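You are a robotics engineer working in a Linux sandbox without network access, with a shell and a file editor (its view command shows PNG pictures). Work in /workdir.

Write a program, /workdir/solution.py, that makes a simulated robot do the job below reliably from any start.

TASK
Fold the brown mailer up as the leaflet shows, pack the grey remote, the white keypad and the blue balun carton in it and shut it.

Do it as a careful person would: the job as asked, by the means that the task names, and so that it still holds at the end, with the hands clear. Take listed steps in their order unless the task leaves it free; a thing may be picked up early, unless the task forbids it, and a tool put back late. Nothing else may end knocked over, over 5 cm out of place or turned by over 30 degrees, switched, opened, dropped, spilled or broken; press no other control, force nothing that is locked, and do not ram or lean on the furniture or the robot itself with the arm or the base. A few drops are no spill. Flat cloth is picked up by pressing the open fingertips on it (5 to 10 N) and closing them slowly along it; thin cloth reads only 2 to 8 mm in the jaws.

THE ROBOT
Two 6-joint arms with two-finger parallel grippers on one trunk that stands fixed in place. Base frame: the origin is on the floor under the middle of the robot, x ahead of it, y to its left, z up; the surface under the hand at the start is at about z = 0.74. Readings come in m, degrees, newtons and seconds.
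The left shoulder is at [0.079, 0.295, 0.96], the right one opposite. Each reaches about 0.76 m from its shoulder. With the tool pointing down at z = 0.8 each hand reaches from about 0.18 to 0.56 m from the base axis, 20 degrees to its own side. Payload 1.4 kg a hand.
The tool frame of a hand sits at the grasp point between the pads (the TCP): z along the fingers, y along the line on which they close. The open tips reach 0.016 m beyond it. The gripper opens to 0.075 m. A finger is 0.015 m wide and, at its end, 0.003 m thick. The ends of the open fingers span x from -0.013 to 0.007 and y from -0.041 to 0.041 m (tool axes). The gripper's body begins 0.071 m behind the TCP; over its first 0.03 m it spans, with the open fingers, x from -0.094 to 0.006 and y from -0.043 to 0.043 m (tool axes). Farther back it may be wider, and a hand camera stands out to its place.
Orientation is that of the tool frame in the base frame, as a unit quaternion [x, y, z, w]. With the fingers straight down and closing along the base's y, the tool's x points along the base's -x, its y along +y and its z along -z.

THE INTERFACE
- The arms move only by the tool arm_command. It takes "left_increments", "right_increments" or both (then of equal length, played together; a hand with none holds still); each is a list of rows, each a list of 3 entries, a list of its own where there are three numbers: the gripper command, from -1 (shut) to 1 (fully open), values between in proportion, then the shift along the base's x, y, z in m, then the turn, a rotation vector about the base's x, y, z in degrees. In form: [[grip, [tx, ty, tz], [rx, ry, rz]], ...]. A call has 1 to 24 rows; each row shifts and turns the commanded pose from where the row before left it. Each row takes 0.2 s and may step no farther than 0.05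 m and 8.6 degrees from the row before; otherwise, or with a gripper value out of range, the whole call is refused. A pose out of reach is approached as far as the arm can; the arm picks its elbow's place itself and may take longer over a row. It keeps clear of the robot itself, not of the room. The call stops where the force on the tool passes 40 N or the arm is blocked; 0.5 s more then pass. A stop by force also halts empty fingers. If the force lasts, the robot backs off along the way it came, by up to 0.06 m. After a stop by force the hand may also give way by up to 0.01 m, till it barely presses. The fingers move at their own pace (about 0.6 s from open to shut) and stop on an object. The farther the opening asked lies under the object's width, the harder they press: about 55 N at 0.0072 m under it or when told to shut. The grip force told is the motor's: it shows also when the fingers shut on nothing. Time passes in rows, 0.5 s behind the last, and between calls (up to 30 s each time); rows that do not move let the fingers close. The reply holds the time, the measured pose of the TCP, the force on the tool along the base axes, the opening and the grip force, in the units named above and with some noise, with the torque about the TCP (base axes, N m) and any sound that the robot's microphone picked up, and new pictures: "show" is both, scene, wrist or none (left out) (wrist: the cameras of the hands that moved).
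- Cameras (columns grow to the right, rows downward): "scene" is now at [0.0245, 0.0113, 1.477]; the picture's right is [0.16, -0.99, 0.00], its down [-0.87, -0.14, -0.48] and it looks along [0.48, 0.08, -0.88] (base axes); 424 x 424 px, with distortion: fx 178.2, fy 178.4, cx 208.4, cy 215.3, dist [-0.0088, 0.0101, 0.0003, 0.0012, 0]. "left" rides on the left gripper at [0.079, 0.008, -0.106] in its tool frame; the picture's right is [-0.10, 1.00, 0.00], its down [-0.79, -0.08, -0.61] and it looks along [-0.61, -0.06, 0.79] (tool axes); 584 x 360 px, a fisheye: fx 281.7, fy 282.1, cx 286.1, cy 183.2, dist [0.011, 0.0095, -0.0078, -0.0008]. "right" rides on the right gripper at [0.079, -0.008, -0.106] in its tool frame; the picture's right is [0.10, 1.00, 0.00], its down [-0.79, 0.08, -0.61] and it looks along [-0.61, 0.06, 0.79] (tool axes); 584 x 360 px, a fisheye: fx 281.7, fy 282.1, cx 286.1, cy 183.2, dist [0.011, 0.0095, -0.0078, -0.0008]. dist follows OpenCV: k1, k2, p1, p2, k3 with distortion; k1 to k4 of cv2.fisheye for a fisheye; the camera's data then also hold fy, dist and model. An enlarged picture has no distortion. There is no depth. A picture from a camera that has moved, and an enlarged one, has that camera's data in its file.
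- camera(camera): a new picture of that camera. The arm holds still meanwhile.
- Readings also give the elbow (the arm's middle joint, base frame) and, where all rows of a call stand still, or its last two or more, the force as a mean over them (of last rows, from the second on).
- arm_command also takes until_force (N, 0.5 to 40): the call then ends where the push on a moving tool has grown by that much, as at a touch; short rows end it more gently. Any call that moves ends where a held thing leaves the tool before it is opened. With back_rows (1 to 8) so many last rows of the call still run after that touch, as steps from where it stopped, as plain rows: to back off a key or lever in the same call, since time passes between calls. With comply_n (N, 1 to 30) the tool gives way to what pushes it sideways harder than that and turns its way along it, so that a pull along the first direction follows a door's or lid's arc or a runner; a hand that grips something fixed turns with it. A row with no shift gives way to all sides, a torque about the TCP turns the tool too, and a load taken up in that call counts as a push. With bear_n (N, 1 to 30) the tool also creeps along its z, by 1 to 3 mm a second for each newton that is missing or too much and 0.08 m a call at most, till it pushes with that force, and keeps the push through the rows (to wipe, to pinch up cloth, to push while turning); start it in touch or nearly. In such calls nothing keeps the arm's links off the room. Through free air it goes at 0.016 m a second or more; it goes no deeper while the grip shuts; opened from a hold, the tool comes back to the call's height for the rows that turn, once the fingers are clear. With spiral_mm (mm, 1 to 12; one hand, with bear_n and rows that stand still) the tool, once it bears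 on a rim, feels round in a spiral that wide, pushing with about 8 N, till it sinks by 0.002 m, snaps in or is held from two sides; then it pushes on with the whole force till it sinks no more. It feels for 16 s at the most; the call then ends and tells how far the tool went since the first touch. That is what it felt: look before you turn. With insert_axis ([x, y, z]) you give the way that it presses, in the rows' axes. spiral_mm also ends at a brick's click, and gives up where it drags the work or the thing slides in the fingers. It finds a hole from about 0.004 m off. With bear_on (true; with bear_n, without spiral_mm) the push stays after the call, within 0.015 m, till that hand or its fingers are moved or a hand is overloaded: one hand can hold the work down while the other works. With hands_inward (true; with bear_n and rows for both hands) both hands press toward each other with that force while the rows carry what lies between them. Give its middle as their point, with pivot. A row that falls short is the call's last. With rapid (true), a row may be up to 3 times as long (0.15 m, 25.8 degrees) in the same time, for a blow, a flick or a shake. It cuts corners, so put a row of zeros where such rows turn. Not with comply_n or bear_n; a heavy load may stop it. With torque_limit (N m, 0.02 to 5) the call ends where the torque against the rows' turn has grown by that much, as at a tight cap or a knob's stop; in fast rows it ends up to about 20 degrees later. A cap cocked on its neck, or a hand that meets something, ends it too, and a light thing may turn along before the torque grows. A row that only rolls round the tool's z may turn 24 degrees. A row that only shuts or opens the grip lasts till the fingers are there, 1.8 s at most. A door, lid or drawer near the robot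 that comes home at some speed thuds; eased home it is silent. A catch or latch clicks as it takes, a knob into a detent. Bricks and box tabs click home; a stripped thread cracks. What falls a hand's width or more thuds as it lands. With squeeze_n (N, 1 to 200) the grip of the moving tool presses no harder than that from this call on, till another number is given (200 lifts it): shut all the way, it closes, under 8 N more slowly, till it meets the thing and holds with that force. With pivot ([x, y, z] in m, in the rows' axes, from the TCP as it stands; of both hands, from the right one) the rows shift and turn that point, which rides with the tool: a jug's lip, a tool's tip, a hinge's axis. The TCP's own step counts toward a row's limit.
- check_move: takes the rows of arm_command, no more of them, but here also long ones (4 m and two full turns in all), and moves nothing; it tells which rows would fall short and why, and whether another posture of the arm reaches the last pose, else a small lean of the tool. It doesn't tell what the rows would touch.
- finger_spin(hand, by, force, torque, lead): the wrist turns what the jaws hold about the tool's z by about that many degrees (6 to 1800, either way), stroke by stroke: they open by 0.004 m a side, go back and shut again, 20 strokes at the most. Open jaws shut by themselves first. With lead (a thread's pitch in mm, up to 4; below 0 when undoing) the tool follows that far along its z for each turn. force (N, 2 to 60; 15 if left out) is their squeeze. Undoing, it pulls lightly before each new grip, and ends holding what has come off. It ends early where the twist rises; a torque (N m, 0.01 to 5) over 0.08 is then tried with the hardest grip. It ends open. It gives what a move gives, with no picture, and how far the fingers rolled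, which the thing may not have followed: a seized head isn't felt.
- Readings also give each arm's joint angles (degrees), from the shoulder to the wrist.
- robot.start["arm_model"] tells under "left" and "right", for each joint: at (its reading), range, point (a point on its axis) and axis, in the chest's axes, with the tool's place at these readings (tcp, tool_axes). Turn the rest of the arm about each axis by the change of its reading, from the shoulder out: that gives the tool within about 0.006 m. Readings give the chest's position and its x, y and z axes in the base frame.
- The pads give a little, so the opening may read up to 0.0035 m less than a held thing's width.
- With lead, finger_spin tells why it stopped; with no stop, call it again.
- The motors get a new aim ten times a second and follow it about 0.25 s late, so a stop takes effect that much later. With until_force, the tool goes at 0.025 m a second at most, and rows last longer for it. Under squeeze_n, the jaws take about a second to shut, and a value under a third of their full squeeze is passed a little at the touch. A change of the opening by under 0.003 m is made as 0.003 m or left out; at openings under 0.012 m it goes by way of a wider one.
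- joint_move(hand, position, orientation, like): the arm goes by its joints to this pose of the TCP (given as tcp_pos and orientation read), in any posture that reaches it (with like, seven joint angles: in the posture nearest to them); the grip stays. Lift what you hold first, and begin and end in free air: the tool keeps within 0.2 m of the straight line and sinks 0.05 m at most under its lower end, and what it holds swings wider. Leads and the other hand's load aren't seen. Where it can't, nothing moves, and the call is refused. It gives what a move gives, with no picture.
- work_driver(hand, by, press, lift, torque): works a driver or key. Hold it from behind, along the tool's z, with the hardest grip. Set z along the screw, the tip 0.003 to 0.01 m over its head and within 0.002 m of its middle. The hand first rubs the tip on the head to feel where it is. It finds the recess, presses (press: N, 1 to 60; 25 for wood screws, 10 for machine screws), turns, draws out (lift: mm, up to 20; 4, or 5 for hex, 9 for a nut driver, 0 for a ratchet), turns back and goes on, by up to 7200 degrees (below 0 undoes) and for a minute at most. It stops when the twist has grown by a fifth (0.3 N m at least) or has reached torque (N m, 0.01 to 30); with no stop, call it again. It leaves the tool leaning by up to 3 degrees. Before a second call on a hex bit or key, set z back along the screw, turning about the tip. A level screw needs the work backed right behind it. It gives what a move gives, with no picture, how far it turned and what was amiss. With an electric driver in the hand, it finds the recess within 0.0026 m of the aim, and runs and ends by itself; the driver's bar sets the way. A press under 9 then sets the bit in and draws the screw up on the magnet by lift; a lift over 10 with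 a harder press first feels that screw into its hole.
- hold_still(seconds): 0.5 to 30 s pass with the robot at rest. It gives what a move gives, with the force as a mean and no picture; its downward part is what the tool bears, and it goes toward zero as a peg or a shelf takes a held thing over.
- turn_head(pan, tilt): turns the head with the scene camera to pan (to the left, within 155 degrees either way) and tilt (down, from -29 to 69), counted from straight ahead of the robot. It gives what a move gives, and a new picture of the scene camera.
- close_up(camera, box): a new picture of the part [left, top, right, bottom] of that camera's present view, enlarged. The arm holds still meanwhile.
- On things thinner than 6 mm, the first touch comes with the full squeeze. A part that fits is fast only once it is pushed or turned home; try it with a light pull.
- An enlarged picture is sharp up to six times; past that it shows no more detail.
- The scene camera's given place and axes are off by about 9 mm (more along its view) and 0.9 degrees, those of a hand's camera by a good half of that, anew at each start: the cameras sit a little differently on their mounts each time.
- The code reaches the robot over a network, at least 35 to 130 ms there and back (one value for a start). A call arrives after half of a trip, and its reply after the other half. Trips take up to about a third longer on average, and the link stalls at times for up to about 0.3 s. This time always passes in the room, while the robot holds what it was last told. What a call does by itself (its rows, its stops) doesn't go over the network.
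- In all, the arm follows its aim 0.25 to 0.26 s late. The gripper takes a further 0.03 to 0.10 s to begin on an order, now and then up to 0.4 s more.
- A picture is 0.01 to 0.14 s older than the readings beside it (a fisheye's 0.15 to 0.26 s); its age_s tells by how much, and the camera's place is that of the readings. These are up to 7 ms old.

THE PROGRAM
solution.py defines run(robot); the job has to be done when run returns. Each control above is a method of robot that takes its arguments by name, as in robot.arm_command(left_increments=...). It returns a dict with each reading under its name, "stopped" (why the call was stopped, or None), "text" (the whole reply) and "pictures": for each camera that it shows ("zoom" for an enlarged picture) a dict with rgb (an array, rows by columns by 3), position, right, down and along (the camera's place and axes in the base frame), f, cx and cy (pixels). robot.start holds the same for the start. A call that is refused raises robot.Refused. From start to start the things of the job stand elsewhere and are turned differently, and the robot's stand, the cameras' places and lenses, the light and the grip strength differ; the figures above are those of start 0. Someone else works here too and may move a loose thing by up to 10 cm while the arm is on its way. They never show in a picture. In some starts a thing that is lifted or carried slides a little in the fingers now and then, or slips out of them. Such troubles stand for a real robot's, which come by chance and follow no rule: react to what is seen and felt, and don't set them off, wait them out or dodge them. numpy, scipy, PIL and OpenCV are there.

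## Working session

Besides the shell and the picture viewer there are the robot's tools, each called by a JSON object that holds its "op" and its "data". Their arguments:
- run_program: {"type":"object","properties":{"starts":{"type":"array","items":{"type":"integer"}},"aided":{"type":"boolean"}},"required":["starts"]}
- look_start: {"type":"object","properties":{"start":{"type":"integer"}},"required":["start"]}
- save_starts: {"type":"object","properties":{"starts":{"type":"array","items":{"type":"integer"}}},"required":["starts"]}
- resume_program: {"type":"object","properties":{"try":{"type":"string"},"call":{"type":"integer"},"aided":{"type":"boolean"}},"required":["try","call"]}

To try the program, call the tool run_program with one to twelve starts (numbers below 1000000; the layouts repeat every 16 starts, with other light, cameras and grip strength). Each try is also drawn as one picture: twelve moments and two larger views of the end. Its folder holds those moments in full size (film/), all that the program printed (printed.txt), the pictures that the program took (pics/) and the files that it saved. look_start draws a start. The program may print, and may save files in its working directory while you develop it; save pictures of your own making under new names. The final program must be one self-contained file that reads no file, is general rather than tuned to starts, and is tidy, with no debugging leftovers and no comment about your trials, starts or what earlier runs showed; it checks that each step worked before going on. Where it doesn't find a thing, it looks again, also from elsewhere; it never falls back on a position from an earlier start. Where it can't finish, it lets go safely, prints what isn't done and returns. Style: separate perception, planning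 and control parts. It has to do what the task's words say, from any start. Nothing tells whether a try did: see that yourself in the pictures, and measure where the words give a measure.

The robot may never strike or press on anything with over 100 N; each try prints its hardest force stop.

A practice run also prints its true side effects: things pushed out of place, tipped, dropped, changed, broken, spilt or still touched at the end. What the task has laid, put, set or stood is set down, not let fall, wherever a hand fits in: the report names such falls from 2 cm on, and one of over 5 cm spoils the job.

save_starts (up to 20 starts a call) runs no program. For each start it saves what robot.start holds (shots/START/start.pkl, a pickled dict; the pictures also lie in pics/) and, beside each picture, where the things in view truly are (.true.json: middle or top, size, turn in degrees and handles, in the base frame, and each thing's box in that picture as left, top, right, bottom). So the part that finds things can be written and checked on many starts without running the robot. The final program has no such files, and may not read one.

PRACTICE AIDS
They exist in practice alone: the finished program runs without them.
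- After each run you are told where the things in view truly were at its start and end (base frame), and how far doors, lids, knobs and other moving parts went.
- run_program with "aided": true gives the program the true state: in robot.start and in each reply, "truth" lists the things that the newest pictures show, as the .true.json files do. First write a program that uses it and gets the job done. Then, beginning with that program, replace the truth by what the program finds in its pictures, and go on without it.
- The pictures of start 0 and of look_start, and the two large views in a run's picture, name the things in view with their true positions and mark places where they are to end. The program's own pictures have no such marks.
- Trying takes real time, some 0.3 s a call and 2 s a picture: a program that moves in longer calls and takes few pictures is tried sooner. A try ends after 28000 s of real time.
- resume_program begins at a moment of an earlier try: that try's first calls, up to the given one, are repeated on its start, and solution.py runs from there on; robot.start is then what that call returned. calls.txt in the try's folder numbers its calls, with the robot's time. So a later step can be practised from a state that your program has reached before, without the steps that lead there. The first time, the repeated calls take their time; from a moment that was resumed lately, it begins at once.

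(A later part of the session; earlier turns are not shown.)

{"op": "resume_program", "data": {"try": "129_start1023", "call": 178}}

```text
start 1023: the program ran to its end; ended at 254 s after 0 calls; force stops 0; side effects: spares box back is still touched; picture: runs/130_start1023/film.png
truly, at the start (base frame, m): brown mailer middle [0.391, -0.139, 0.741], turned -63.0 degrees; grey remote middle [0.368, 0.186, 0.748], turned 131.0 degrees; brown mailer inside top [0.395, -0.137, 0.743], turned -63.0 degrees; white keypad middle [0.377, -0.414, 0.748], turned 75.0 degrees; blue balun carton middle [0.575, -0.298, 0.748], turned -132.0 degrees; brown mailer left wall top middle [0.313, 0.011, 0.742], turned to 0.0 degrees (shut 90.0, open 0.0); brown mailer left inner wall middle [0.297, 0.043, 0.742], turned to 0.0 degrees (shut 90.0, open 0.0); brown mailer left outer wall middle [0.33, -0.022, 0.742], turned to 0.0 degrees (shut 90.0, open 0.0); brown mailer left front ear middle [0.257, -0.073, 0.742], turned to -0.0 degrees (shut 90.0, open 0.0); brown mailer left back ear middle [0.415, 0.008, 0.741], turned to 0.0 degrees (shut 90.0, open 0.0); brown mailer right front ear middle [0.368, -0.286, 0.742], turned to -0.0 degrees (shut 90.0, open 0.0); brown mailer front wall middle [0.312, -0.18, 0.742], turned to 0.0 degrees (shut 90.0, open 0.0); brown mailer right outer wall middle [0.452, -0.256, 0.742], turned to 0.0 degrees (shut 90.0, open 0.0); brown mailer back wall middle [0.471, -0.097, 0.741], turned to 0.0 degrees (shut 90.0, open 0.0); brown mailer right wall top middle [0.469, -0.289, 0.742], turned to 0.0 degrees (shut 90.0, open 0.0); brown mailer left lid wing middle [0.498, 0.042, 0.742], turned to 0.0 degrees (shut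 90.0, open 0.0)
truly, at the end (base frame, m): brown mailer middle [0.447, 0.028, 0.76], turned -60.0 degrees; grey remote middle [0.367, 0.326, 0.748], turned 91.0 degrees; brown mailer inside top [0.451, 0.031, 0.76], turned -60.0 degrees; white keypad middle [0.377, -0.414, 0.748], turned 75.0 degrees; brown mailer back wall middle [0.522, 0.072, 0.741], turned to 19.1 degrees (shut 90.0, open 0.0); brown mailer right front ear middle [0.435, -0.117, 0.79], turned to -0.0 degrees (shut 90.0, open 0.0); brown mailer front wall middle [0.374, -0.014, 0.79], turned to 1.3 degrees (shut 90.0, open 0.0); brown mailer right outer wall middle [0.514, -0.086, 0.761], turned to 2.6 degrees (shut 90.0, open 0.0); brown mailer lid middle [0.599, 0.116, 0.742], turned to 0.3 degrees (shut 90.0, open 0.0); brown mailer left back ear middle [0.461, 0.175, 0.742], turned to 0.1 degrees (shut 90.0, open 0.0); brown mailer right wall top middle [0.533, -0.117, 0.763], turned to -0.0 degrees (shut 90.0, open 0.0); brown mailer left lid wing middle [0.543, 0.213, 0.742], turned to 0.2 degrees (shut 90.0, open 0.0); brown mailer left outer wall middle [0.381, 0.143, 0.762], turned to 3.0 degrees (shut 90.0, open 0.0); brown mailer right back ear middle [0.581, -0.033, 0.742], turned to 0.1 degrees (shut 90.0, open 0.0); brown mailer right inner wall middle [0.551, -0.148, 0.765], turned to 0.0 degrees (shut 90.0, open 0.0); brown mailer right lid wing middle [0.655, 0.02, 0.742], turned to 0.1 degrees (shut 90.0, open 0.0)
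truly, parts that move: brown mailer left wall top turns from 90 (shut) to 0 (open) degrees: 0 at the start, 0 to 0 on the way, -0 at the end; brown mailer left inner wall turns from 90 (shut) to 0 (open) degrees: 0 at the start, 0 to 0 on the way, -0 at the end; brown mailer left outer wall turns from 90 (shut) to 0 (open) degrees: 0 at the start, 0 to 3.1 on the way, 3 at the end; brown mailer left front ear turns from 90 (shut) to 0 (open) degrees: -0 at the start, -0 to 0.1 on the way, 0.1 at the end; brown mailer left back ear turns from 90 (shut) to 0 (open) degrees: 0 at the start, -0.1 to 0.1 on the way, 0.1 at the end; brown mailer right front ear turns from 90 (shut) to 0 (open) degrees: -0 at the start, -0.1 to -0 on the way, -0 at the end; brown mailer front wall turns from 90 (shut) to 0 (open) degrees: 0 at the start, 0 to 7 on the way, 1.3 at the end; brown mailer right outer wall turns from 90 (shut) to 0 (open) degrees: 0 at the start, -0.1 to 2.6 on the way, 2.6 at the end
stopped stopped in row 5 (right hand): the force on the tool changed by as much as was asked; the commanded pose now lies on the row's line, as far along as the tool got
time_s 253.5
left_tcp_pos [0.508, 0.0968, 0.7524]
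left_ft_force [-1.4, 0.6, 23.4]
left_moment [-0.07, -0.19, 0.0]
left_finger_gap 0.0
left_joint angles [19.9, 57.0, 0.0, 73.4, 33.5, 74.4, -8.1]
right_tcp_pos [0.4271, -0.0493, 0.7832]
right_ft_force [-16.0, -7.8, 15.6]
right_moment [-0.37, 0.72, -0.01]
right_finger_gap 0.0546
right_joint angles [38.3, 36.8, 0.0, 140.7, -49.1, 85.6, -97.9]
```

{"op": "resume_program", "data": {"try": "129_start1023", "call": 179}}

```text
start 1023: the program ran to its end; ended at 255 s after 0 calls; force stops 1, the hardest at 53 N; side effects: spares box back is still touched; picture: runs/131_start1023/film.png
truly, at the start (base frame, m): brown mailer middle [0.391, -0.139, 0.741], turned -63.0 degrees; grey remote middle [0.368, 0.186, 0.748], turned 131.0 degrees; brown mailer inside top [0.395, -0.137, 0.743], turned -63.0 degrees; white keypad middle [0.377, -0.414, 0.748], turned 75.0 degrees; blue balun carton middle [0.575, -0.298, 0.748], turned -132.0 degrees; brown mailer left wall top middle [0.313, 0.011, 0.742], turned to 0.0 degrees (shut 90.0, open 0.0); brown mailer left inner wall middle [0.297, 0.043, 0.742], turned to 0.0 degrees (shut 90.0, open 0.0); brown mailer left outer wall middle [0.33, -0.022, 0.742], turned to 0.0 degrees (shut 90.0, open 0.0); brown mailer left front ear middle [0.257, -0.073, 0.742], turned to -0.0 degrees (shut 90.0, open 0.0); brown mailer left back ear middle [0.415, 0.008, 0.741], turned to 0.0 degrees (shut 90.0, open 0.0); brown mailer right front ear middle [0.368, -0.286, 0.742], turned to -0.0 degrees (shut 90.0, open 0.0); brown mailer front wall middle [0.312, -0.18, 0.742], turned to 0.0 degrees (shut 90.0, open 0.0); brown mailer right outer wall middle [0.452, -0.256, 0.742], turned to 0.0 degrees (shut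 90.0, open 0.0); brown mailer back wall middle [0.471, -0.097, 0.741], turned to 0.0 degrees (shut 90.0, open 0.0); brown mailer right wall top middle [0.469, -0.289, 0.742], turned to 0.0 degrees (shut 90.0, open 0.0); brown mailer left lid wing middle [0.498, 0.042, 0.742], turned to 0.0 degrees (shut 90.0, open 0.0)
truly, at the end (base frame, m): brown mailer middle [0.469, 0.038, 0.759], turned -56.0 degrees; grey remote middle [0.367, 0.326, 0.748], turned 91.0 degrees; brown mailer inside top [0.473, 0.04, 0.76], turned -56.0 degrees; blue balun carton middle [0.561, -0.419, 0.748], turned -28.0 degrees; brown mailer back wall middle [0.541, 0.087, 0.742], turned to 18.0 degrees (shut 90.0, open 0.0); brown mailer right front ear middle [0.468, -0.109, 0.788], turned to -0.0 degrees (shut 90.0, open 0.0); brown mailer front wall middle [0.399, -0.011, 0.788], turned to 0.9 degrees (shut 90.0, open 0.0); brown mailer right outer wall middle [0.544, -0.071, 0.76], turned to 0.6 degrees (shut 90.0, open 0.0); brown mailer left back ear middle [0.472, 0.185, 0.742], turned to 0.1 degrees (shut 90.0, open 0.0); brown mailer lid middle [0.614, 0.137, 0.742], turned to 0.2 degrees (shut 90.0, open 0.0); brown mailer right wall top middle [0.565, -0.102, 0.76], turned to -0.0 degrees (shut 90.0, open 0.0); brown mailer left outer wall middle [0.395, 0.146, 0.76], turned to 0.9 degrees (shut 90.0, open 0.0); brown mailer left lid wing middle [0.551, 0.229, 0.742], turned to 0.2 degrees (shut 90.0, open 0.0); brown mailer right back ear middle [0.608, -0.013, 0.742], turned to 0.1 degrees (shut 90.0, open 0.0); brown mailer right inner wall middle [0.586, -0.131, 0.761], turned to 0.0 degrees (shut 90.0, open 0.0); brown mailer left wall top middle [0.374, 0.177, 0.76],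 turned to -0.0 degrees (shut 90.0, open 0.0)
truly, parts that move: brown mailer left wall top turns from 90 (shut) to 0 (open) degrees: 0 at the start, 0 to 0 on the way, -0 at the end; brown mailer left inner wall turns from 90 (shut) to 0 (open) degrees: 0 at the start, 0 to 0 on the way, 0 at the end; brown mailer left outer wall turns from 90 (shut) to 0 (open) degrees: 0 at the start, 0 to 3 on the way, 0.9 at the end; brown mailer left front ear turns from 90 (shut) to 0 (open) degrees: -0 at the start, -0 to -0 on the way, -0 at the end; brown mailer left back ear turns from 90 (shut) to 0 (open) degrees: 0 at the start, 0 to 0.1 on the way, 0.1 at the end; brown mailer right front ear turns from 90 (shut) to 0 (open) degrees: -0 at the start, -0 to -0 on the way, -0 at the end; brown mailer front wall turns from 90 (shut) to 0 (open) degrees: 0 at the start, 0 to 1.3 on the way, 0.9 at the end; brown mailer right outer wall turns from 90 (shut) to 0 (open) degrees: 0 at the start, 0 to 2.6 on the way, 0.6 at the end
stopped stopped in row 1 (right hand): the force on the tool passed its limit at 53 N (the readings are from after the stop); the commanded pose is now the measured one
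time_s 254.6
left_tcp_pos [0.5164, 0.0981, 0.7566]
left_ft_force [0.7, 0.5, -0.6]
left_moment [-0.03, -0.01, -0.01]
left_finger_gap 0.0
left_joint angles [19.7, 56.6, 0.0, 73.2, 32.5, 75.3, -8.2]
right_tcp_pos [0.4488, -0.0443, 0.7827]
right_ft_force [-18.6, -9.1, 17.0]
right_moment [-0.24, 0.54, 0.01]
right_finger_gap 0.0543
right_joint angles [37.1, 37.9, 0.0, 134.7, -42.0, 85.8, -102.4]
```

{"op": "resume_program", "data": {"try": "129_start1023", "call": 180}}

```text
start 1023: the program ran to its end; ended at 256 s after 0 calls; force stops 2, the hardest at 53 N; side effects: spares box back is still touched; picture: runs/132_start1023/film.png
truly, at the start (base frame, m): brown mailer middle [0.391, -0.139, 0.741], turned -63.0 degrees; grey remote middle [0.368, 0.186, 0.748], turned 131.0 degrees; brown mailer inside top [0.395, -0.137, 0.743], turned -63.0 degrees; white keypad middle [0.377, -0.414, 0.748], turned 75.0 degrees; blue balun carton middle [0.575, -0.298, 0.748], turned -132.0 degrees; brown mailer left wall top middle [0.313, 0.011, 0.742], turned to 0.0 degrees (shut 90.0, open 0.0); brown mailer left inner wall middle [0.297, 0.043, 0.742], turned to 0.0 degrees (shut 90.0, open 0.0); brown mailer left outer wall middle [0.33, -0.022, 0.742], turned to 0.0 degrees (shut 90.0, open 0.0); brown mailer left front ear middle [0.257, -0.073, 0.742], turned to -0.0 degrees (shut 90.0, open 0.0); brown mailer left back ear middle [0.415, 0.008, 0.741], turned to 0.0 degrees (shut 90.0, open 0.0); brown mailer right front ear middle [0.368, -0.286, 0.742], turned to -0.0 degrees (shut 90.0, open 0.0); brown mailer front wall middle [0.312, -0.18, 0.742], turned to 0.0 degrees (shut 90.0, open 0.0); brown mailer right outer wall middle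 [0.452, -0.256, 0.742], turned to 0.0 degrees (shut 90.0, open 0.0); brown mailer back wall middle [0.471, -0.097, 0.741], turned to 0.0 degrees (shut 90.0, open 0.0); brown mailer right wall top middle [0.469, -0.289, 0.742], turned to 0.0 degrees (shut 90.0, open 0.0); brown mailer left lid wing middle [0.498, 0.042, 0.742], turned to 0.0 degrees (shut 90.0, open 0.0)
truly, at the end (base frame, m): brown mailer middle [0.484, 0.048, 0.761], turned -53.0 degrees; grey remote middle [0.367, 0.326, 0.748], turned 91.0 degrees; brown mailer inside top [0.487, 0.05, 0.761], turned -53.0 degrees; blue balun carton middle [0.561, -0.419, 0.748], turned -28.0 degrees; brown mailer back wall middle [0.553, 0.1, 0.742], turned to 19.3 degrees (shut 90.0, open 0.0); brown mailer right front ear middle [0.489, -0.098, 0.791], turned to -0.0 degrees (shut 90.0, open 0.0); brown mailer front wall middle [0.416, -0.003, 0.791], turned to 0.7 degrees (shut 90.0, open 0.0); brown mailer right outer wall middle [0.563, -0.058, 0.761], turned to -0.0 degrees (shut 90.0, open 0.0); brown mailer left back ear middle [0.48, 0.195, 0.742], turned to 0.1 degrees (shut 90.0, open 0.0); brown mailer right wall top middle [0.585, -0.087, 0.761], turned to -0.0 degrees (shut 90.0, open 0.0); brown mailer lid middle [0.624, 0.153, 0.742], turned to 0.2 degrees (shut 90.0, open 0.0); brown mailer left outer wall middle [0.405, 0.154, 0.761], turned to 0.9 degrees (shut 90.0, open 0.0); brown mailer right back ear middle [0.624, 0.003, 0.742], turned to 0.1 degrees (shut 90.0, open 0.0); brown mailer left lid wing middle [0.557, 0.242, 0.742], turned to 0.2 degrees (shut 90.0, open 0.0); brown mailer right inner wall middle [0.607, -0.116, 0.761], turned to 0.0 degrees (shut 90.0, open 0.0); brown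 mailer left wall top middle [0.383, 0.183, 0.762], turned to -0.0 degrees (shut 90.0, open 0.0)
truly, parts that move: brown mailer left wall top turns from 90 (shut) to 0 (open) degrees: 0 at the start, 0 to 0 on the way, -0 at the end; brown mailer left inner wall turns from 90 (shut) to 0 (open) degrees: 0 at the start, 0 to 0 on the way, 0 at the end; brown mailer left outer wall turns from 90 (shut) to 0 (open) degrees: 0 at the start, 0 to 3 on the way, 0.9 at the end; brown mailer left front ear turns from 90 (shut) to 0 (open) degrees: -0 at the start, -0 to -0 on the way, -0 at the end; brown mailer left back ear turns from 90 (shut) to 0 (open) degrees: 0 at the start, 0 to 0.1 on the way, 0.1 at the end; brown mailer right front ear turns from 90 (shut) to 0 (open) degrees: -0 at the start, -0 to -0 on the way, -0 at the end; brown mailer front wall turns from 90 (shut) to 0 (open) degrees: 0 at the start, 0 to 1.3 on the way, 0.7 at the end; brown mailer right outer wall turns from 90 (shut) to 0 (open) degrees: 0 at the start, 0 to 2.6 on the way, -0 at the end
stopped stopped in row 1 (right hand): the force on the tool passed its limit at 44 N (the readings are from after the stop); the commanded pose is now the measured one
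time_s 255.7
left_tcp_pos [0.5197, 0.0998, 0.7569]
left_ft_force [1.0, 0.7, 0.4]
left_moment [0.0, 0.06, -0.02]
left_finger_gap 0.0
left_joint angles [19.6, 56.5, 0.0, 73.1, 32.0, 75.9, -8.3]
right_tcp_pos [0.4701, -0.0351, 0.7815]
right_ft_force [-16.6, -8.8, 17.0]
right_moment [-0.09, 0.69, 0.08]
right_finger_gap 0.0546
right_joint angles [36.4, 39.0, 0.0, 126.5, -30.9, 85.9, -105.8]
```

```bash
cd /workdir && cp final_v1.py solution.py && cmp solution.py runs/129_start1023/solution.py && echo restored
```

```text
restored
```

{"op": "run_program", "data": {"starts": [52003,52004,52005,52006,52007,52008,52009,52010,52011,52012,52013,52015]}}

```text
start 52003: the program ran to its end; ended at 1184 s after 668 calls; force stops 0; side effects: none; picture: runs/133_start52003/film.png
truly, at the start (base frame, m): brown mailer middle [0.476, -0.051, 0.741], turned 18.0 degrees; grey remote middle [0.395, 0.393, 0.748], turned -116.0 degrees; brown mailer inside top [0.475, -0.047, 0.743], turned 18.0 degrees; white keypad middle [0.499, -0.242, 0.748], turned -148.0 degrees; blue balun carton middle [0.383, -0.35, 0.748], turned -160.0 degrees; brown mailer left front ear middle [0.389, -0.172, 0.741], turned to -0.0 degrees (shut 90.0, open 0.0); brown mailer left outer wall middle [0.351, -0.091, 0.741], turned to -0.0 degrees (shut 90.0, open 0.0); brown mailer left wall top middle [0.315, -0.102, 0.741], turned to 0.0 degrees (shut 90.0, open 0.0); brown mailer left inner wall middle [0.281, -0.113, 0.741], turned to 0.0 degrees (shut 90.0, open 0.0); brown mailer front wall middle [0.504, -0.136, 0.741], turned to 0.0 degrees (shut 90.0, open 0.0); brown mailer left lid wing middle [0.316, 0.086, 0.741], turned to 0.0 degrees (shut 90.0, open 0.0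); brown mailer left back ear middle [0.335, -0.003, 0.741], turned to 0.0 degrees (shut 90.0, open 0.0); brown mailer lid middle [0.423, 0.119, 0.741], turned to -0.0 degrees (shut 90.0, open 0.0); brown mailer tuck flap middle [0.397, 0.2, 0.741], turned to -0.0 degrees (shut 90.0, open 0.0); brown mailer back wall middle [0.449, 0.035, 0.741], turned to -0.0 degrees (shut 90.0, open 0.0); brown mailer right front ear middle [0.618, -0.099, 0.741], turned to -0.0 degrees (shut 90.0, open 0.0)
truly, at the end (base frame, m): brown mailer middle [0.388, -0.02, 0.741], turned -105.0 degrees; brown mailer right wall top middle [0.364, -0.112, 0.809], turned to 89.2 degrees (shut 90.0, open 0.0); brown mailer right outer wall middle [0.363, -0.115, 0.775], turned to 89.6 degrees (shut 90.0, open 0.0); brown mailer right front ear middle [0.333, -0.104, 0.774], turned to 89.5 degrees (shut 90.0, open 0.0); brown mailer right inner wall middle [0.365, -0.108, 0.776], turned to 90.2 degrees (shut 90.0, open 0.0); brown mailer right lid wing middle [0.368, -0.103, 0.782], turned to 94.4 degrees (shut 90.0, open 0.0); brown mailer left wall top middle [0.413, 0.072, 0.809], turned to 88.6 degrees (shut 90.0, open 0.0); brown mailer left front ear middle [0.382, 0.08, 0.774], turned to 89.5 degrees (shut 90.0, open 0.0); brown mailer left outer wall middle [0.414, 0.075, 0.775], turned to 89.6 degrees (shut 90.0, open 0.0); brown mailer left inner wall middle [0.412, 0.068, 0.776], turned to 90.8 degrees (shut 90.0, open 0.0); brown mailer left lid wing middle [0.412, 0.062, 0.782], turned to 93.1 degrees (shut 90.0, open 0.0); brown mailer lid middle [0.389, -0.02, 0.807], turned to 91.1 degrees (shut 90.0, open 0.0); brown mailer tuck flap middle [0.336, -0.006, 0.775], turned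 to 88.5 degrees (shut 90.0, open 0.0); brown mailer front wall middle [0.333, -0.006, 0.775], turned to 89.4 degrees (shut 90.0, open 0.0); brown mailer back wall middle [0.442, -0.034, 0.775], turned to 91.0 degrees (shut 90.0, open 0.0); emitter middle [0.438, -0.63, 0.763], turned -90.0 degrees
truly, parts that move: brown mailer left front ear turns from 90 (shut) to 0 (open) degrees: -0 at the start, -1.3 to 151.5 on the way, 89.5 at the end; brown mailer left outer wall turns from 90 (shut) to 0 (open) degrees: -0 at the start, -0 to 90.4 on the way, 89.6 at the end; brown mailer left wall top turns from 90 (shut) to 0 (open) degrees: 0 at the start, 0 to 98.8 on the way, 88.6 at the end; brown mailer left inner wall turns from 90 (shut) to 0 (open) degrees: 0 at the start, 0 to 109.7 on the way, 90.8 at the end; brown mailer front wall turns from 90 (shut) to 0 (open) degrees: 0 at the start, 0 to 134.6 on the way, 89.4 at the end; brown mailer left lid wing turns from 90 (shut) to 0 (open) degrees: 0 at the start, -0.1 to 159 on the way, 93.1 at the end; brown mailer left back ear turns from 90 (shut) to 0 (open) degrees: 0 at the start, -19.7 to 146.8 on the way, 89.5 at the end; brown mailer lid turns from 90 (shut) to 0 (open) degrees: -0 at the start, -6.1 to 91.5 on the way, 91.1 at the end
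Setback, the keypad out of the way: stopped in row 2 (right hand): the held thing left the tool; the commanded pose is now the measured one
The mailer is folded, packed and shut.

start 52004: the program ran to its end; ended at 1104 s after 611 calls; force stops 1, the hardest at 40 N; side effects: none; picture: runs/133_start52004/film.png
truly, at the start (base frame, m): brown mailer middle [0.292, 0.028, 0.741], turned -104.0 degrees; grey remote middle [0.452, 0.37, 0.748], turned 15.0 degrees; brown mailer inside top [0.296, 0.027, 0.743], turned -104.0 degrees; white keypad middle [0.344, -0.412, 0.748], turned -164.0 degrees; blue balun carton middle [0.361, -0.259, 0.748], turned -52.0 degrees; brown mailer left outer wall middle [0.324, 0.156, 0.741], turned to -0.0 degrees (shut 90.0, open 0.0); brown mailer left back ear middle [0.407, 0.122, 0.741], turned to 0.0 degrees (shut 90.0, open 0.0); brown mailer back wall middle [0.379, 0.005, 0.741], turned to -0.0 degrees (shut 90.0, open 0.0); brown mailer left wall top middle [0.333, 0.191, 0.741], turned to 0.0 degrees (shut 90.0, open 0.0); brown mailer left front ear middle [0.235, 0.166, 0.741], turned to -0.0 degrees (shut 90.0, open 0.0); brown mailer front wall middle [0.205, 0.049, 0.741], turned to 0.0 degrees (shut 90.0, open 0.0); brown mailer left inner wall middle [0.342, 0.226, 0.741], turned to 0.0 degrees (shut 90.0, open 0.0); brown mailer right inner wall middle [0.241, -0.171, 0.741], turned to 0.0 degrees (shut 90.0, open 0.0); brown mailer right wall top middle [0.25, -0.136, 0.741], turned to 0.0 degrees (shut 90.0, open 0.0); brown mailer left lid wing middle [0.492, 0.092, 0.741], turned to 0.0 degrees (shut 90.0, open 0.0); brown mailer lid middle [0.465, -0.016, 0.741], turned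 to -0.0 degrees (shut 90.0, open 0.0)
truly, at the end (base frame, m): brown mailer middle [0.398, -0.019, 0.741], turned -102.0 degrees; brown mailer right wall top middle [0.379, -0.113, 0.809], turned to 89.1 degrees (shut 90.0, open 0.0); brown mailer right outer wall middle [0.378, -0.116, 0.775], turned to 89.6 degrees (shut 90.0, open 0.0); brown mailer right front ear middle [0.348, -0.106, 0.774], turned to 89.5 degrees (shut 90.0, open 0.0); brown mailer right inner wall middle [0.38, -0.109, 0.776], turned to 90.3 degrees (shut 90.0, open 0.0); brown mailer right lid wing middle [0.382, -0.103, 0.781], turned to 93.9 degrees (shut 90.0, open 0.0); brown mailer left front ear middle [0.387, 0.08, 0.774], turned to 89.5 degrees (shut 90.0, open 0.0); brown mailer left wall top middle [0.418, 0.074, 0.809], turned to 89.3 degrees (shut 90.0, open 0.0); brown mailer left outer wall middle [0.419, 0.077, 0.775], turned to 89.6 degrees (shut 90.0, open 0.0); brown mailer left inner wall middle [0.417, 0.07, 0.776], turned to 90.1 degrees (shut 90.0, open 0.0); brown mailer left lid wing middle [0.418, 0.065, 0.781], turned to 91.6 degrees (shut 90.0, open 0.0); brown mailer lid middle [0.399, -0.02, 0.806], turned to 91.5 degrees (shut 90.0, open 0.0); emitter middle [0.388, -0.63, 0.763], turned -90.0 degrees; brown mailer front wall middle [0.343, -0.008, 0.775], turned to 89.4 degrees (shut 90.0, open 0.0); brown mailer tuck flap middle [0.346, -0.008, 0.774], turned to 88.1 degrees (shut 90.0, open 0.0); ribbed block middle [0.388, -0.63, 0.748], turned -90.0 degrees
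truly, parts that move: brown mailer left outer wall turns from 90 (shut) to 0 (open) degrees: -0 at the start, -0 to 90.4 on the way, 89.6 at the end; brown mailer left back ear turns from 90 (shut) to 0 (open) degrees: 0 at the start, -12.6 to 146 on the way, 89.5 at the end; brown mailer back wall turns from 90 (shut) to 0 (open) degrees: -0 at the start, -0 to 92.4 on the way, 90.9 at the end; brown mailer left wall top turns from 90 (shut) to 0 (open) degrees: 0 at the start, -0.2 to 91.1 on the way, 89.3 at the end; brown mailer left front ear turns from 90 (shut) to 0 (open) degrees: -0 at the start, -0 to 152.2 on the way, 89.5 at the end; brown mailer front wall turns from 90 (shut) to 0 (open) degrees: 0 at the start, 0 to 126.5 on the way, 89.4 at the end; brown mailer left inner wall turns from 90 (shut) to 0 (open) degrees: 0 at the start, -0.6 to 109.4 on the way, 90.1 at the end; brown mailer right inner wall turns from 90 (shut) to 0 (open) degrees: 0 at the start, -0.2 to 110.1 on the way, 90.3 at the end
The mailer is folded, packed and shut.

start 52005: the program ran to its end; ended at 1111 s after 623 calls; force stops 0; side effects: none; picture: runs/133_start52005/film.png
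truly, at the start (base frame, m): brown mailer middle [0.373, -0.006, 0.741], turned -83.0 degrees; grey remote middle [0.339, 0.347, 0.748], turned -123.0 degrees; brown mailer inside top [0.377, -0.005, 0.743], turned -83.0 degrees; white keypad middle [0.512, -0.228, 0.748], turned -46.0 degrees; blue balun carton middle [0.475, -0.409, 0.748], turned -29.0 degrees; brown mailer left front ear middle [0.27, 0.103, 0.741], turned to -0.0 degrees (shut 90.0, open 0.0); brown mailer front wall middle [0.284, -0.017, 0.741], turned to 0.0 degrees (shut 90.0, open 0.0); brown mailer left outer wall middle [0.357, 0.125, 0.741], turned to -0.0 degrees (shut 90.0, open 0.0); brown mailer right front ear middle [0.3, -0.136, 0.741], turned to -0.0 degrees (shut 90.0, open 0.0); brown mailer left wall top middle [0.352, 0.162, 0.741], turned to 0.0 degrees (shut 90.0, open 0.0); brown mailer left inner wall middle [0.348, 0.198, 0.741], turned to 0.0 degrees (shut 90.0, open 0.0); brown mailer right wall top middle [0.393, -0.173, 0.741], turned to 0.0 degrees (shut 90.0, open 0.0); brown mailer right outer wall middle [0.389, -0.137, 0.741], turned to -0.0 degrees (shut 90.0, open 0.0); brown mailer right inner wall middle [0.398, -0.209, 0.741], turned to 0.0 degrees (shut 90.0, open 0.0); brown mailer left back ear middle [0.446, 0.124, 0.741], turned to 0.0 degrees (shut 90.0, open 0.0); brown mailer back wall middle [0.462, 0.005, 0.741], turned to -0.0 degrees (shut 90.0, open 0.0)
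truly, at the end (base frame, m): brown mailer middle [0.386, -0.016, 0.741], turned -101.0 degrees; brown mailer right wall top middle [0.368, -0.109, 0.809], turned to 89.2 degrees (shut 90.0, open 0.0); brown mailer right outer wall middle [0.367, -0.113, 0.775], turned to 89.6 degrees (shut 90.0, open 0.0); brown mailer right front ear middle [0.337, -0.103, 0.774], turned to 89.5 degrees (shut 90.0, open 0.0); brown mailer right inner wall middle [0.369, -0.106, 0.776], turned to 90.2 degrees (shut 90.0, open 0.0); brown mailer right lid wing middle [0.372, -0.099, 0.781], turned to 95.4 degrees (shut 90.0, open 0.0); brown mailer left wall top middle [0.404, 0.077, 0.809], turned to 88.1 degrees (shut 90.0, open 0.0); brown mailer left front ear middle [0.373, 0.083, 0.774], turned to 89.5 degrees (shut 90.0, open 0.0); brown mailer left outer wall middle [0.405, 0.081, 0.775], turned to 89.6 degrees (shut 90.0, open 0.0); brown mailer left inner wall middle [0.404, 0.074, 0.776], turned to 91.2 degrees (shut 90.0, open 0.0); brown mailer left lid wing middle [0.404, 0.066, 0.782], turned to 97.0 degrees (shut 90.0, open 0.0); brown mailer lid middle [0.387, -0.016, 0.806], turned to 91.4 degrees (shut 90.0, open 0.0); brown mailer front wall middle [0.33, -0.005, 0.775], turned to 89.4 degrees (shut 90.0, open 0.0); brown mailer tuck flap middle [0.333, -0.006, 0.774], turned to 88.2 degrees (shut 90.0, open 0.0); emitter middle [0.388, -0.63, 0.763], turned -90.0 degrees; brown mailer back wall middle [0.441, -0.027, 0.775], turned to 90.9 degrees (shut 90.0, open 0.0)
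truly, parts that move: brown mailer left front ear turns from 90 (shut) to 0 (open) degrees: -0 at the start, -1.4 to 152.1 on the way, 89.5 at the end; brown mailer front wall turns from 90 (shut) to 0 (open) degrees: 0 at the start, 0 to 133.2 on the way, 89.4 at the end; brown mailer left outer wall turns from 90 (shut) to 0 (open) degrees: -0 at the start, -0 to 90.4 on the way, 89.6 at the end; brown mailer right front ear turns from 90 (shut) to 0 (open) degrees: -0 at the start, -1.4 to 156.6 on the way, 89.5 at the end; brown mailer left wall top turns from 90 (shut) to 0 (open) degrees: 0 at the start, 0 to 96.1 on the way, 88.1 at the end; brown mailer left inner wall turns from 90 (shut) to 0 (open) degrees: 0 at the start, 0 to 108.9 on the way, 91.2 at the end; brown mailer right wall top turns from 90 (shut) to 0 (open) degrees: 0 at the start, -0.9 to 99.4 on the way, 89.2 at the end; brown mailer right outer wall turns from 90 (shut) to 0 (open) degrees: -0 at the start, -0 to 90.4 on the way, 89.6 at the end
The mailer is folded, packed and shut.

start 52006: the program ran to its end; ended at 1351 s after 819 calls; force stops 0; side effects: none; picture: runs/133_start52006/film.png
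truly, at the start (base frame, m): brown mailer middle [0.486, 0.005, 0.741], turned 62.0 degrees; grey remote middle [0.34, 0.325, 0.748], turned 15.0 degrees; brown mailer inside top [0.482, 0.007, 0.743], turned 62.0 degrees; white keypad middle [0.478, -0.392, 0.748], turned 78.0 degrees; blue balun carton middle [0.274, -0.084, 0.748], turned -14.0 degrees; brown mailer left inner wall middle [0.391, -0.177, 0.741], turned to 0.0 degrees (shut 90.0, open 0.0); brown mailer left wall top middle [0.407, -0.145, 0.741], turned to 0.0 degrees (shut 90.0, open 0.0); brown mailer left outer wall middle [0.425, -0.112, 0.741], turned to -0.0 degrees (shut 90.0, open 0.0); brown mailer left back ear middle [0.352, -0.06, 0.741], turned to 0.0 degrees (shut 90.0, open 0.0); brown mailer left front ear middle [0.509, -0.143, 0.741], turned to -0.0 degrees (shut 90.0, open 0.0); brown mailer tuck flap middle [0.253, 0.127, 0.741], turned to -0.0 degrees (shut 90.0, open 0.0); brown mailer lid middle [0.328, 0.088, 0.741], turned to -0.0 degrees (shut 90.0, open 0.0); brown mailer left lid wing middle [0.276, -0.011, 0.741], turned to 0.0 degrees (shut 90.0, open 0.0); brown mailer right lid wing middle [0.38, 0.187, 0.741], turned to 0.0 degrees (shut 90.0, open 0.0); brown mailer back wall middle [0.406, 0.047, 0.741], turned to -0.0 degrees (shut 90.0, open 0.0); brown mailer front wall middle [0.565, -0.037, 0.741], turned to 0.0 degrees (shut 90.0, open 0.0)
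truly, at the end (base frame, m): brown mailer middle [0.396, -0.023, 0.741], turned -104.0 degrees; brown mailer right wall top middle [0.374, -0.115, 0.808], turned to 91.1 degrees (shut 90.0, open 0.0); brown mailer right outer wall middle [0.373, -0.118, 0.775], turned to 89.6 degrees (shut 90.0, open 0.0); brown mailer right front ear middle [0.343, -0.108, 0.774], turned to 89.5 degrees (shut 90.0, open 0.0); brown mailer right inner wall middle [0.375, -0.112, 0.775], turned to 88.3 degrees (shut 90.0, open 0.0); brown mailer right lid wing middle [0.378, -0.104, 0.782], turned to 98.6 degrees (shut 90.0, open 0.0); brown mailer left wall top middle [0.419, 0.07, 0.809], turned to 88.8 degrees (shut 90.0, open 0.0); brown mailer left front ear middle [0.388, 0.077, 0.774], turned to 89.5 degrees (shut 90.0, open 0.0); brown mailer left outer wall middle [0.42, 0.073, 0.775], turned to 89.6 degrees (shut 90.0, open 0.0); brown mailer left inner wall middle [0.418, 0.066, 0.776], turned to 90.6 degrees (shut 90.0, open 0.0); brown mailer left lid wing middle [0.418, 0.061, 0.782], turned to 90.6 degrees (shut 90.0, open 0.0); brown mailer lid middle [0.397, -0.023, 0.806], turned to 91.1 degrees (shut 90.0, open 0.0); brown mailer tuck flap middle [0.344, -0.01, 0.774], turned to 88.5 degrees (shut 90.0, open 0.0); brown mailer front wall middle [0.341, -0.009, 0.775], turned to 89.4 degrees (shut 90.0, open 0.0); brown mailer back wall middle [0.451, -0.036, 0.775], turned to 91.0 degrees (shut 90.0, open 0.0); emitter middle [0.438, -0.63, 0.763], turned -90.0 degrees
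truly, parts that move: brown mailer left inner wall turns from 90 (shut) to 0 (open) degrees: 0 at the start, 0 to 106.6 on the way, 90.6 at the end; brown mailer left wall top turns from 90 (shut) to 0 (open) degrees: 0 at the start, 0 to 95.9 on the way, 88.8 at the end; brown mailer left outer wall turns from 90 (shut) to 0 (open) degrees: -0 at the start, -0 to 90.4 on the way, 89.6 at the end; brown mailer left back ear turns from 90 (shut) to 0 (open) degrees: 0 at the start, -17.7 to 145 on the way, 89.5 at the end; brown mailer left front ear turns from 90 (shut) to 0 (open) degrees: -0 at the start, -0.2 to 149.9 on the way, 89.5 at the end; brown mailer tuck flap turns from 90 (shut) to 0 (open) degrees: -0 at the start, -0 to 132 on the way, 88.5 at the end; brown mailer lid turns from 90 (shut) to 0 (open) degrees: -0 at the start, -6.1 to 91.5 on the way, 91.1 at the end; brown mailer left lid wing turns from 90 (shut) to 0 (open) degrees: 0 at the start, -0.1 to 154.9 on the way, 90.6 at the end
Setback, the balun carton out of the way: the balun carton is not where the hand can take it
Setback, the balun carton out of the way: the balun carton is not where the hand can take it
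Setback, the balun carton out of the way: the balun carton is not to be seen
Setback, the balun carton out of the way: the balun carton is not where the hand can take it
Setback, the balun carton out of the way: the balun carton is not where the hand can take it
Setback, the balun carton out of the way: the balun carton is not to be seen
The mailer is folded, packed and shut.

start 52007: the program ran to its end; ended at 1059 s after 599 calls; force stops 0; side effects: none; picture: runs/133_start52007/film.png
truly, at the start (base frame, m): brown mailer middle [0.397, -0.035, 0.741], turned -78.0 degrees; grey remote middle [0.336, 0.267, 0.748], turned 94.0 degrees; brown mailer inside top [0.401, -0.035, 0.743], turned -78.0 degrees; white keypad middle [0.355, -0.294, 0.748], turned -115.0 degrees; blue balun carton middle [0.345, -0.478, 0.748], turned -129.0 degrees; brown mailer left front ear middle [0.285, 0.063, 0.741], turned to -0.0 degrees (shut 90.0, open 0.0); brown mailer front wall middle [0.309, -0.054, 0.741], turned to 0.0 degrees (shut 90.0, open 0.0); brown mailer right front ear middle [0.335, -0.172, 0.741], turned to -0.0 degrees (shut 90.0, open 0.0); brown mailer right inner wall middle [0.44, -0.236, 0.741], turned to 0.0 degrees (shut 90.0, open 0.0); brown mailer right wall top middle [0.432, -0.201, 0.741], turned to 0.0 degrees (shut 90.0, open 0.0); brown mailer left outer wall middle [0.369, 0.094, 0.741], turned to -0.0 degrees (shut 90.0, open 0.0); brown mailer right outer wall middle [0.425, -0.164, 0.741], turned to -0.0 degrees (shut 90.0, open 0.0); brown mailer left wall top middle [0.361, 0.13, 0.741], turned to 0.0 degrees (shut 90.0, open 0.0); brown mailer left inner wall middle [0.354, 0.165, 0.741], turned to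 0.0 degrees (shut 90.0, open 0.0); brown mailer left back ear middle [0.458, 0.101, 0.741], turned to 0.0 degrees (shut 90.0, open 0.0); brown mailer back wall middle [0.485, -0.016, 0.741], turned to -0.0 degrees (shut 90.0, open 0.0)
truly, at the end (base frame, m): brown mailer middle [0.389, -0.011, 0.741], turned -106.0 degrees; brown mailer right wall top middle [0.363, -0.102, 0.809], turned to 88.8 degrees (shut 90.0, open 0.0); brown mailer right outer wall middle [0.362, -0.106, 0.775], turned to 89.6 degrees (shut 90.0, open 0.0); brown mailer right inner wall middle [0.364, -0.099, 0.776], turned to 90.6 degrees (shut 90.0, open 0.0); brown mailer right front ear middle [0.332, -0.093, 0.774], turned to 89.5 degrees (shut 90.0, open 0.0); brown mailer right lid wing middle [0.366, -0.093, 0.783], turned to 95.0 degrees (shut 90.0, open 0.0); brown mailer left front ear middle [0.386, 0.089, 0.774], turned to 89.5 degrees (shut 90.0, open 0.0); brown mailer left wall top middle [0.416, 0.08, 0.809], turned to 88.4 degrees (shut 90.0, open 0.0); brown mailer left outer wall middle [0.417, 0.084, 0.775], turned to 89.6 degrees (shut 90.0, open 0.0); brown mailer left inner wall middle [0.415, 0.077, 0.776], turned to 91.0 degrees (shut 90.0, open 0.0); brown mailer left lid wing middle [0.415, 0.072, 0.783], turned to 89.9 degrees (shut 90.0, open 0.0); brown mailer lid middle [0.39, -0.011, 0.807], turned to 90.1 degrees (shut 90.0, open 0.0); brown mailer back wall middle [0.443, -0.027, 0.775], turned to 90.9 degrees (shut 90.0, open 0.0); brown mailer tuck flap middle [0.338, 0.004, 0.776], turned to 89.5 degrees (shut 90.0, open 0.0); brown mailer front wall middle [0.335, 0.005, 0.775], turned to 89.4 degrees (shut 90.0, open 0.0); leaflet middle [0.714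, -0.39, 0.873], turned -84.0 degrees
truly, parts that move: brown mailer left front ear turns from 90 (shut) to 0 (open) degrees: -0 at the start, -0.9 to 150.3 on the way, 89.5 at the end; brown mailer front wall turns from 90 (shut) to 0 (open) degrees: 0 at the start, 0 to 134 on the way, 89.4 at the end; brown mailer right front ear turns from 90 (shut) to 0 (open) degrees: -0 at the start, -0.9 to 156.9 on the way, 89.5 at the end; brown mailer right inner wall turns from 90 (shut) to 0 (open) degrees: 0 at the start, 0 to 108.1 on the way, 90.6 at the end; brown mailer right wall top turns from 90 (shut) to 0 (open) degrees: 0 at the start, -0.9 to 99.4 on the way, 88.8 at the end; brown mailer left outer wall turns from 90 (shut) to 0 (open) degrees: -0 at the start, -0 to 90.4 on the way, 89.6 at the end; brown mailer right outer wall turns from 90 (shut) to 0 (open) degrees: -0 at the start, -0.1 to 90.4 on the way, 89.6 at the end; brown mailer left wall top turns from 90 (shut) to 0 (open) degrees: 0 at the start, 0 to 95 on the way, 88.4 at the end
The mailer is folded, packed and shut.

start 52008: the program ran to its end; ended at 996 s after 542 calls; force stops 0; side effects: none; picture: runs/133_start52008/film.png
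truly, at the start (base frame, m): brown mailer middle [0.404, -0.056, 0.741], turned -81.0 degrees; grey remote middle [0.433, 0.285, 0.748], turned -63.0 degrees; brown mailer inside top [0.408, -0.055, 0.743], turned -81.0 degrees; white keypad middle [0.31, -0.368, 0.748], turned 151.0 degrees; blue balun carton middle [0.486, -0.356, 0.748], turned 136.0 degrees; brown mailer right front ear middle [0.334, -0.188, 0.741], turned to -0.0 degrees (shut 90.0, open 0.0); brown mailer right outer wall middle [0.424, -0.186, 0.741], turned to -0.0 degrees (shut 90.0, open 0.0); brown mailer right wall top middle [0.429, -0.223, 0.741], turned to 0.0 degrees (shut 90.0, open 0.0); brown mailer right inner wall middle [0.435, -0.259, 0.741], turned to 0.0 degrees (shut 90.0, open 0.0); brown mailer front wall middle [0.315, -0.069, 0.741], turned to 0.0 degrees (shut 90.0, open 0.0); brown mailer right back ear middle [0.509, -0.161, 0.741], turned to 0.0 degrees (shut 90.0, open 0.0); brown mailer back wall middle [0.493, -0.042, 0.741], turned to -0.0 degrees (shut 90.0, open 0.0); brown mailer left front ear middle [0.298, 0.049, 0.741], turned to -0.0 degrees (shut 90.0, open 0.0); brown mailer right lid wing middle [0.597, -0.139, 0.741], turned to 0.0 degrees (shut 90.0, open 0.0); brown mailer left outer wall middle [0.384, 0.075, 0.741], turned to -0.0 degrees (shut 90.0, open 0.0); brown mailer lid middle [0.58, -0.029, 0.741], turned to -0.0 degrees (shut 90.0, open 0.0)
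truly, at the end (base frame, m): brown mailer middle [0.383, -0.026, 0.741], turned -109.0 degrees; brown mailer right wall top middle [0.351, -0.116, 0.808], turned to 90.4 degrees (shut 90.0, open 0.0); brown mailer right outer wall middle [0.35, -0.119, 0.775], turned to 89.6 degrees (shut 90.0, open 0.0); brown mailer right inner wall middle [0.353, -0.112, 0.775], turned to 89.0 degrees (shut 90.0, open 0.0); brown mailer right front ear middle [0.322, -0.105, 0.774], turned to 89.5 degrees (shut 90.0, open 0.0); brown mailer right lid wing middle [0.356, -0.107, 0.782], turned to 93.7 degrees (shut 90.0, open 0.0); brown mailer left front ear middle [0.385, 0.074, 0.774], turned to 89.5 degrees (shut 90.0, open 0.0); brown mailer left wall top middle [0.414, 0.064, 0.809], turned to 90.0 degrees (shut 90.0, open 0.0); brown mailer left outer wall middle [0.416, 0.067, 0.775], turned to 89.6 degrees (shut 90.0, open 0.0); brown mailer left inner wall middle [0.413, 0.06, 0.776], turned to 89.4 degrees (shut 90.0, open 0.0); brown mailer left lid wing middle [0.412, 0.054, 0.782], turned to 94.7 degrees (shut 90.0, open 0.0); brown mailer lid middle [0.383, -0.026, 0.807], turned to 91.0 degrees (shut 90.0, open 0.0); brown mailer front wall middle [0.329, -0.007, 0.775], turned to 89.4 degrees (shut 90.0, open 0.0); brown mailer back wall middle [0.436, -0.044, 0.775], turned to 90.9 degrees (shut 90.0, open 0.0); brown mailer tuck flap middle [0.332, -0.008, 0.775], turned to 88.6 degrees (shut 90.0, open 0.0); leaflet middle [0.69, -0.416, 0.873], turned -101.0 degrees
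truly, parts that move: brown mailer right front ear turns from 90 (shut) to 0 (open) degrees: -0 at the start, -0.1 to 153.2 on the way, 89.5 at the end; brown mailer right outer wall turns from 90 (shut) to 0 (open) degrees: -0 at the start, -0 to 90.4 on the way, 89.6 at the end; brown mailer right wall top turns from 90 (shut) to 0 (open) degrees: 0 at the start, -0.9 to 99.7 on the way, 90.4 at the end; brown mailer right inner wall turns from 90 (shut) to 0 (open) degrees: 0 at the start, 0 to 109.3 on the way, 89 at the end; brown mailer front wall turns from 90 (shut) to 0 (open) degrees: 0 at the start, 0 to 126.2 on the way, 89.4 at the end; brown mailer right back ear turns from 90 (shut) to 0 (open) degrees: 0 at the start, -17.1 to 143.5 on the way, 89.5 at the end; brown mailer back wall turns from 90 (shut) to 0 (open) degrees: -0 at the start, -0 to 92.4 on the way, 90.9 at the end; brown mailer left front ear turns from 90 (shut) to 0 (open) degrees: -0 at the start, -0 to 153.1 on the way, 89.5 at the end
The mailer is folded, packed and shut.

start 52009: the program ran to its end; ended at 1128 s after 640 calls; force stops 0; side effects: none; picture: runs/133_start52009/film.png
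truly, at the start (base frame, m): brown mailer middle [0.437, -0.094, 0.741], turned -85.0 degrees; grey remote middle [0.5, 0.227, 0.748], turned -177.0 degrees; brown mailer inside top [0.441, -0.094, 0.743], turned -85.0 degrees; white keypad middle [0.515, -0.496, 0.748], turned 6.0 degrees; blue balun carton middle [0.408, -0.389, 0.748], turned 160.0 degrees; brown mailer left front ear middle [0.338, 0.018, 0.741], turned to -0.0 degrees (shut 90.0, open 0.0); brown mailer front wall middle [0.347, -0.101, 0.741], turned to 0.0 degrees (shut 90.0, open 0.0); brown mailer left outer wall middle [0.426, 0.038, 0.741], turned to -0.0 degrees (shut 90.0, open 0.0); brown mailer left wall top middle [0.423, 0.074, 0.741], turned to 0.0 degrees (shut 90.0, open 0.0); brown mailer left inner wall middle [0.42, 0.111, 0.741], turned to 0.0 degrees (shut 90.0, open 0.0); brown mailer left back ear middle [0.515, 0.033, 0.741], turned to 0.0 degrees (shut 90.0, open 0.0); brown mailer right front ear middle [0.358, -0.221, 0.741], turned to -0.0 degrees (shut 90.0, open 0.0); brown mailer back wall middle [0.526, -0.086, 0.741], turned to -0.0 degrees (shut 90.0, open 0.0); brown mailer right outer wall middle [0.448, -0.225, 0.741], turned to -0.0 degrees (shut 90.0, open 0.0); brown mailer right wall top middle [0.451, -0.262, 0.741], turned to 0.0 degrees (shut 90.0, open 0.0); brown mailer left lid wing middle [0.605, 0.032, 0.741], turned to 0.0 degrees (shut 90.0, open 0.0)
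truly, at the end (base frame, m): brown mailer middle [0.41, -0.029, 0.741], turned -103.0 degrees; brown mailer right wall top middle [0.389, -0.122, 0.809], turned to 89.1 degrees (shut 90.0, open 0.0); brown mailer right outer wall middle [0.388, -0.125, 0.775], turned to 89.6 degrees (shut 90.0, open 0.0); brown mailer right front ear middle [0.358, -0.115, 0.774], turned to 89.5 degrees (shut 90.0, open 0.0); brown mailer right inner wall middle [0.39, -0.118, 0.776], turned to 90.3 degrees (shut 90.0, open 0.0); brown mailer right lid wing middle [0.392, -0.115, 0.782], turned to 89.1 degrees (shut 90.0, open 0.0); brown mailer left front ear middle [0.399, 0.071, 0.774], turned to 89.5 degrees (shut 90.0, open 0.0); brown mailer left wall top middle [0.43, 0.064, 0.809], turned to 88.9 degrees (shut 90.0, open 0.0); brown mailer left outer wall middle [0.431, 0.067, 0.775], turned to 89.6 degrees (shut 90.0, open 0.0); brown mailer left inner wall middle [0.429, 0.06, 0.776], turned to 90.5 degrees (shut 90.0, open 0.0); brown mailer left lid wing middle [0.43, 0.055, 0.782], turned to 91.1 degrees (shut 90.0, open 0.0); brown mailer lid middle [0.41, -0.029, 0.807], turned to 91.1 degrees (shut 90.0, open 0.0); brown mailer tuck flap middle [0.357, -0.017, 0.775], turned to 88.5 degrees (shut 90.0, open 0.0); brown mailer front wall middle [0.354, -0.017, 0.775], turned to 89.4 degrees (shut 90.0, open 0.0); brown mailer back wall middle [0.464, -0.041, 0.775], turned to 90.9 degrees (shut 90.0, open 0.0)
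truly, parts that move: brown mailer left front ear turns from 90 (shut) to 0 (open) degrees: -0 at the start, -1.5 to 155.1 on the way, 89.5 at the end; brown mailer front wall turns from 90 (shut) to 0 (open) degrees: 0 at the start, 0 to 134.5 on the way, 89.4 at the end; brown mailer left outer wall turns from 90 (shut) to 0 (open) degrees: -0 at the start, -0 to 90.4 on the way, 89.6 at the end; brown mailer left wall top turns from 90 (shut) to 0 (open) degrees: 0 at the start, -2.2 to 93.3 on the way, 88.9 at the end; brown mailer left inner wall turns from 90 (shut) to 0 (open) degrees: 0 at the start, 0 to 108.3 on the way, 90.5 at the end; brown mailer left back ear turns from 90 (shut) to 0 (open) degrees: 0 at the start, -14.5 to 147.2 on the way, 89.5 at the end; brown mailer right front ear turns from 90 (shut) to 0 (open) degrees: -0 at the start, -1.5 to 152.2 on the way, 89.5 at the end; brown mailer back wall turns from 90 (shut) to 0 (open) degrees: -0 at the start, -0 to 92.4 on the way, 90.9 at the end
The mailer is folded, packed and shut.

start 52010: the program ran to its end; ended at 1238 s after 688 calls; force stops 0; side effects: none; picture: runs/133_start52010/film.png
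truly, at the start (base frame, m): brown mailer middle [0.315, -0.104, 0.741], turned -93.0 degrees; grey remote middle [0.359, 0.242, 0.748], turned 15.0 degrees; brown mailer inside top [0.319, -0.104, 0.743], turned -93.0 degrees; white keypad middle [0.281, -0.383, 0.748], turned 90.0 degrees; blue balun carton middle [0.497, -0.366, 0.748], turned -113.0 degrees; brown mailer left front ear middle [0.233, 0.022, 0.741], turned to -0.0 degrees (shut 90.0, open 0.0); brown mailer left outer wall middle [0.323, 0.028, 0.741], turned to -0.0 degrees (shut 90.0, open 0.0); brown mailer front wall middle [0.225, -0.098, 0.741], turned to 0.0 degrees (shut 90.0, open 0.0); brown mailer left wall top middle [0.325, 0.065, 0.741], turned to 0.0 degrees (shut 90.0, open 0.0); brown mailer left inner wall middle [0.327, 0.101, 0.741], turned to 0.0 degrees (shut 90.0, open 0.0); brown mailer left back ear middle [0.41, 0.011, 0.741], turned to 0.0 degrees (shut 90.0, open 0.0); brown mailer back wall middle [0.405, -0.109, 0.741], turned to -0.0 degrees (shut 90.0, open 0.0); brown mailer right wall top middle [0.304, -0.272, 0.741], turned to 0.0 degrees (shut 90.0, open 0.0); brown mailer right inner wall middle [0.302, -0.308, 0.741], turned to 0.0 degrees (shut 90.0, open 0.0); brown mailer right outer wall middle [0.307, -0.235, 0.741], turned to -0.0 degrees (shut 90.0, open 0.0); brown mailer right front ear middle [0.219, -0.218, 0.741], turned to -0.0 degrees (shut 90.0, open 0.0)
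truly, at the end (base frame, m): brown mailer middle [0.386, -0.017, 0.741], turned -105.0 degrees; brown mailer right wall top middle [0.361, -0.109, 0.809], turned to 89.8 degrees (shut 90.0, open 0.0); brown mailer right outer wall middle [0.36, -0.112, 0.775], turned to 89.6 degrees (shut 90.0, open 0.0); brown mailer right front ear middle [0.33, -0.101, 0.774], turned to 89.5 degrees (shut 90.0, open 0.0); brown mailer right lid wing middle [0.364, -0.102, 0.782], turned to 89.8 degrees (shut 90.0, open 0.0); brown mailer right inner wall middle [0.362, -0.105, 0.776], turned to 89.6 degrees (shut 90.0, open 0.0); brown mailer left front ear middle [0.381, 0.083, 0.774], turned to 89.5 degrees (shut 90.0, open 0.0); brown mailer left wall top middle [0.411, 0.075, 0.809], turned to 89.9 degrees (shut 90.0, open 0.0); brown mailer left outer wall middle [0.412, 0.078, 0.775], turned to 89.6 degrees (shut 90.0, open 0.0); brown mailer left inner wall middle [0.41, 0.071, 0.776], turned to 89.5 degrees (shut 90.0, open 0.0); brown mailer left lid wing middle [0.41, 0.065, 0.782], turned to 93.3 degrees (shut 90.0, open 0.0); brown mailer lid middle [0.386, -0.017, 0.807], turned to 90.6 degrees (shut 90.0, open 0.0); brown mailer back wall middle [0.44, -0.032, 0.775], turned to 90.9 degrees (shut 90.0, open 0.0); brown mailer tuck flap middle [0.334, -0.003, 0.775], turned to 89.1 degrees (shut 90.0, open 0.0); brown mailer front wall middle [0.331, -0.002, 0.775], turned to 89.4 degrees (shut 90.0, open 0.0); leaflet middle [0.717, -0.447, 0.873], turned -93.0 degrees
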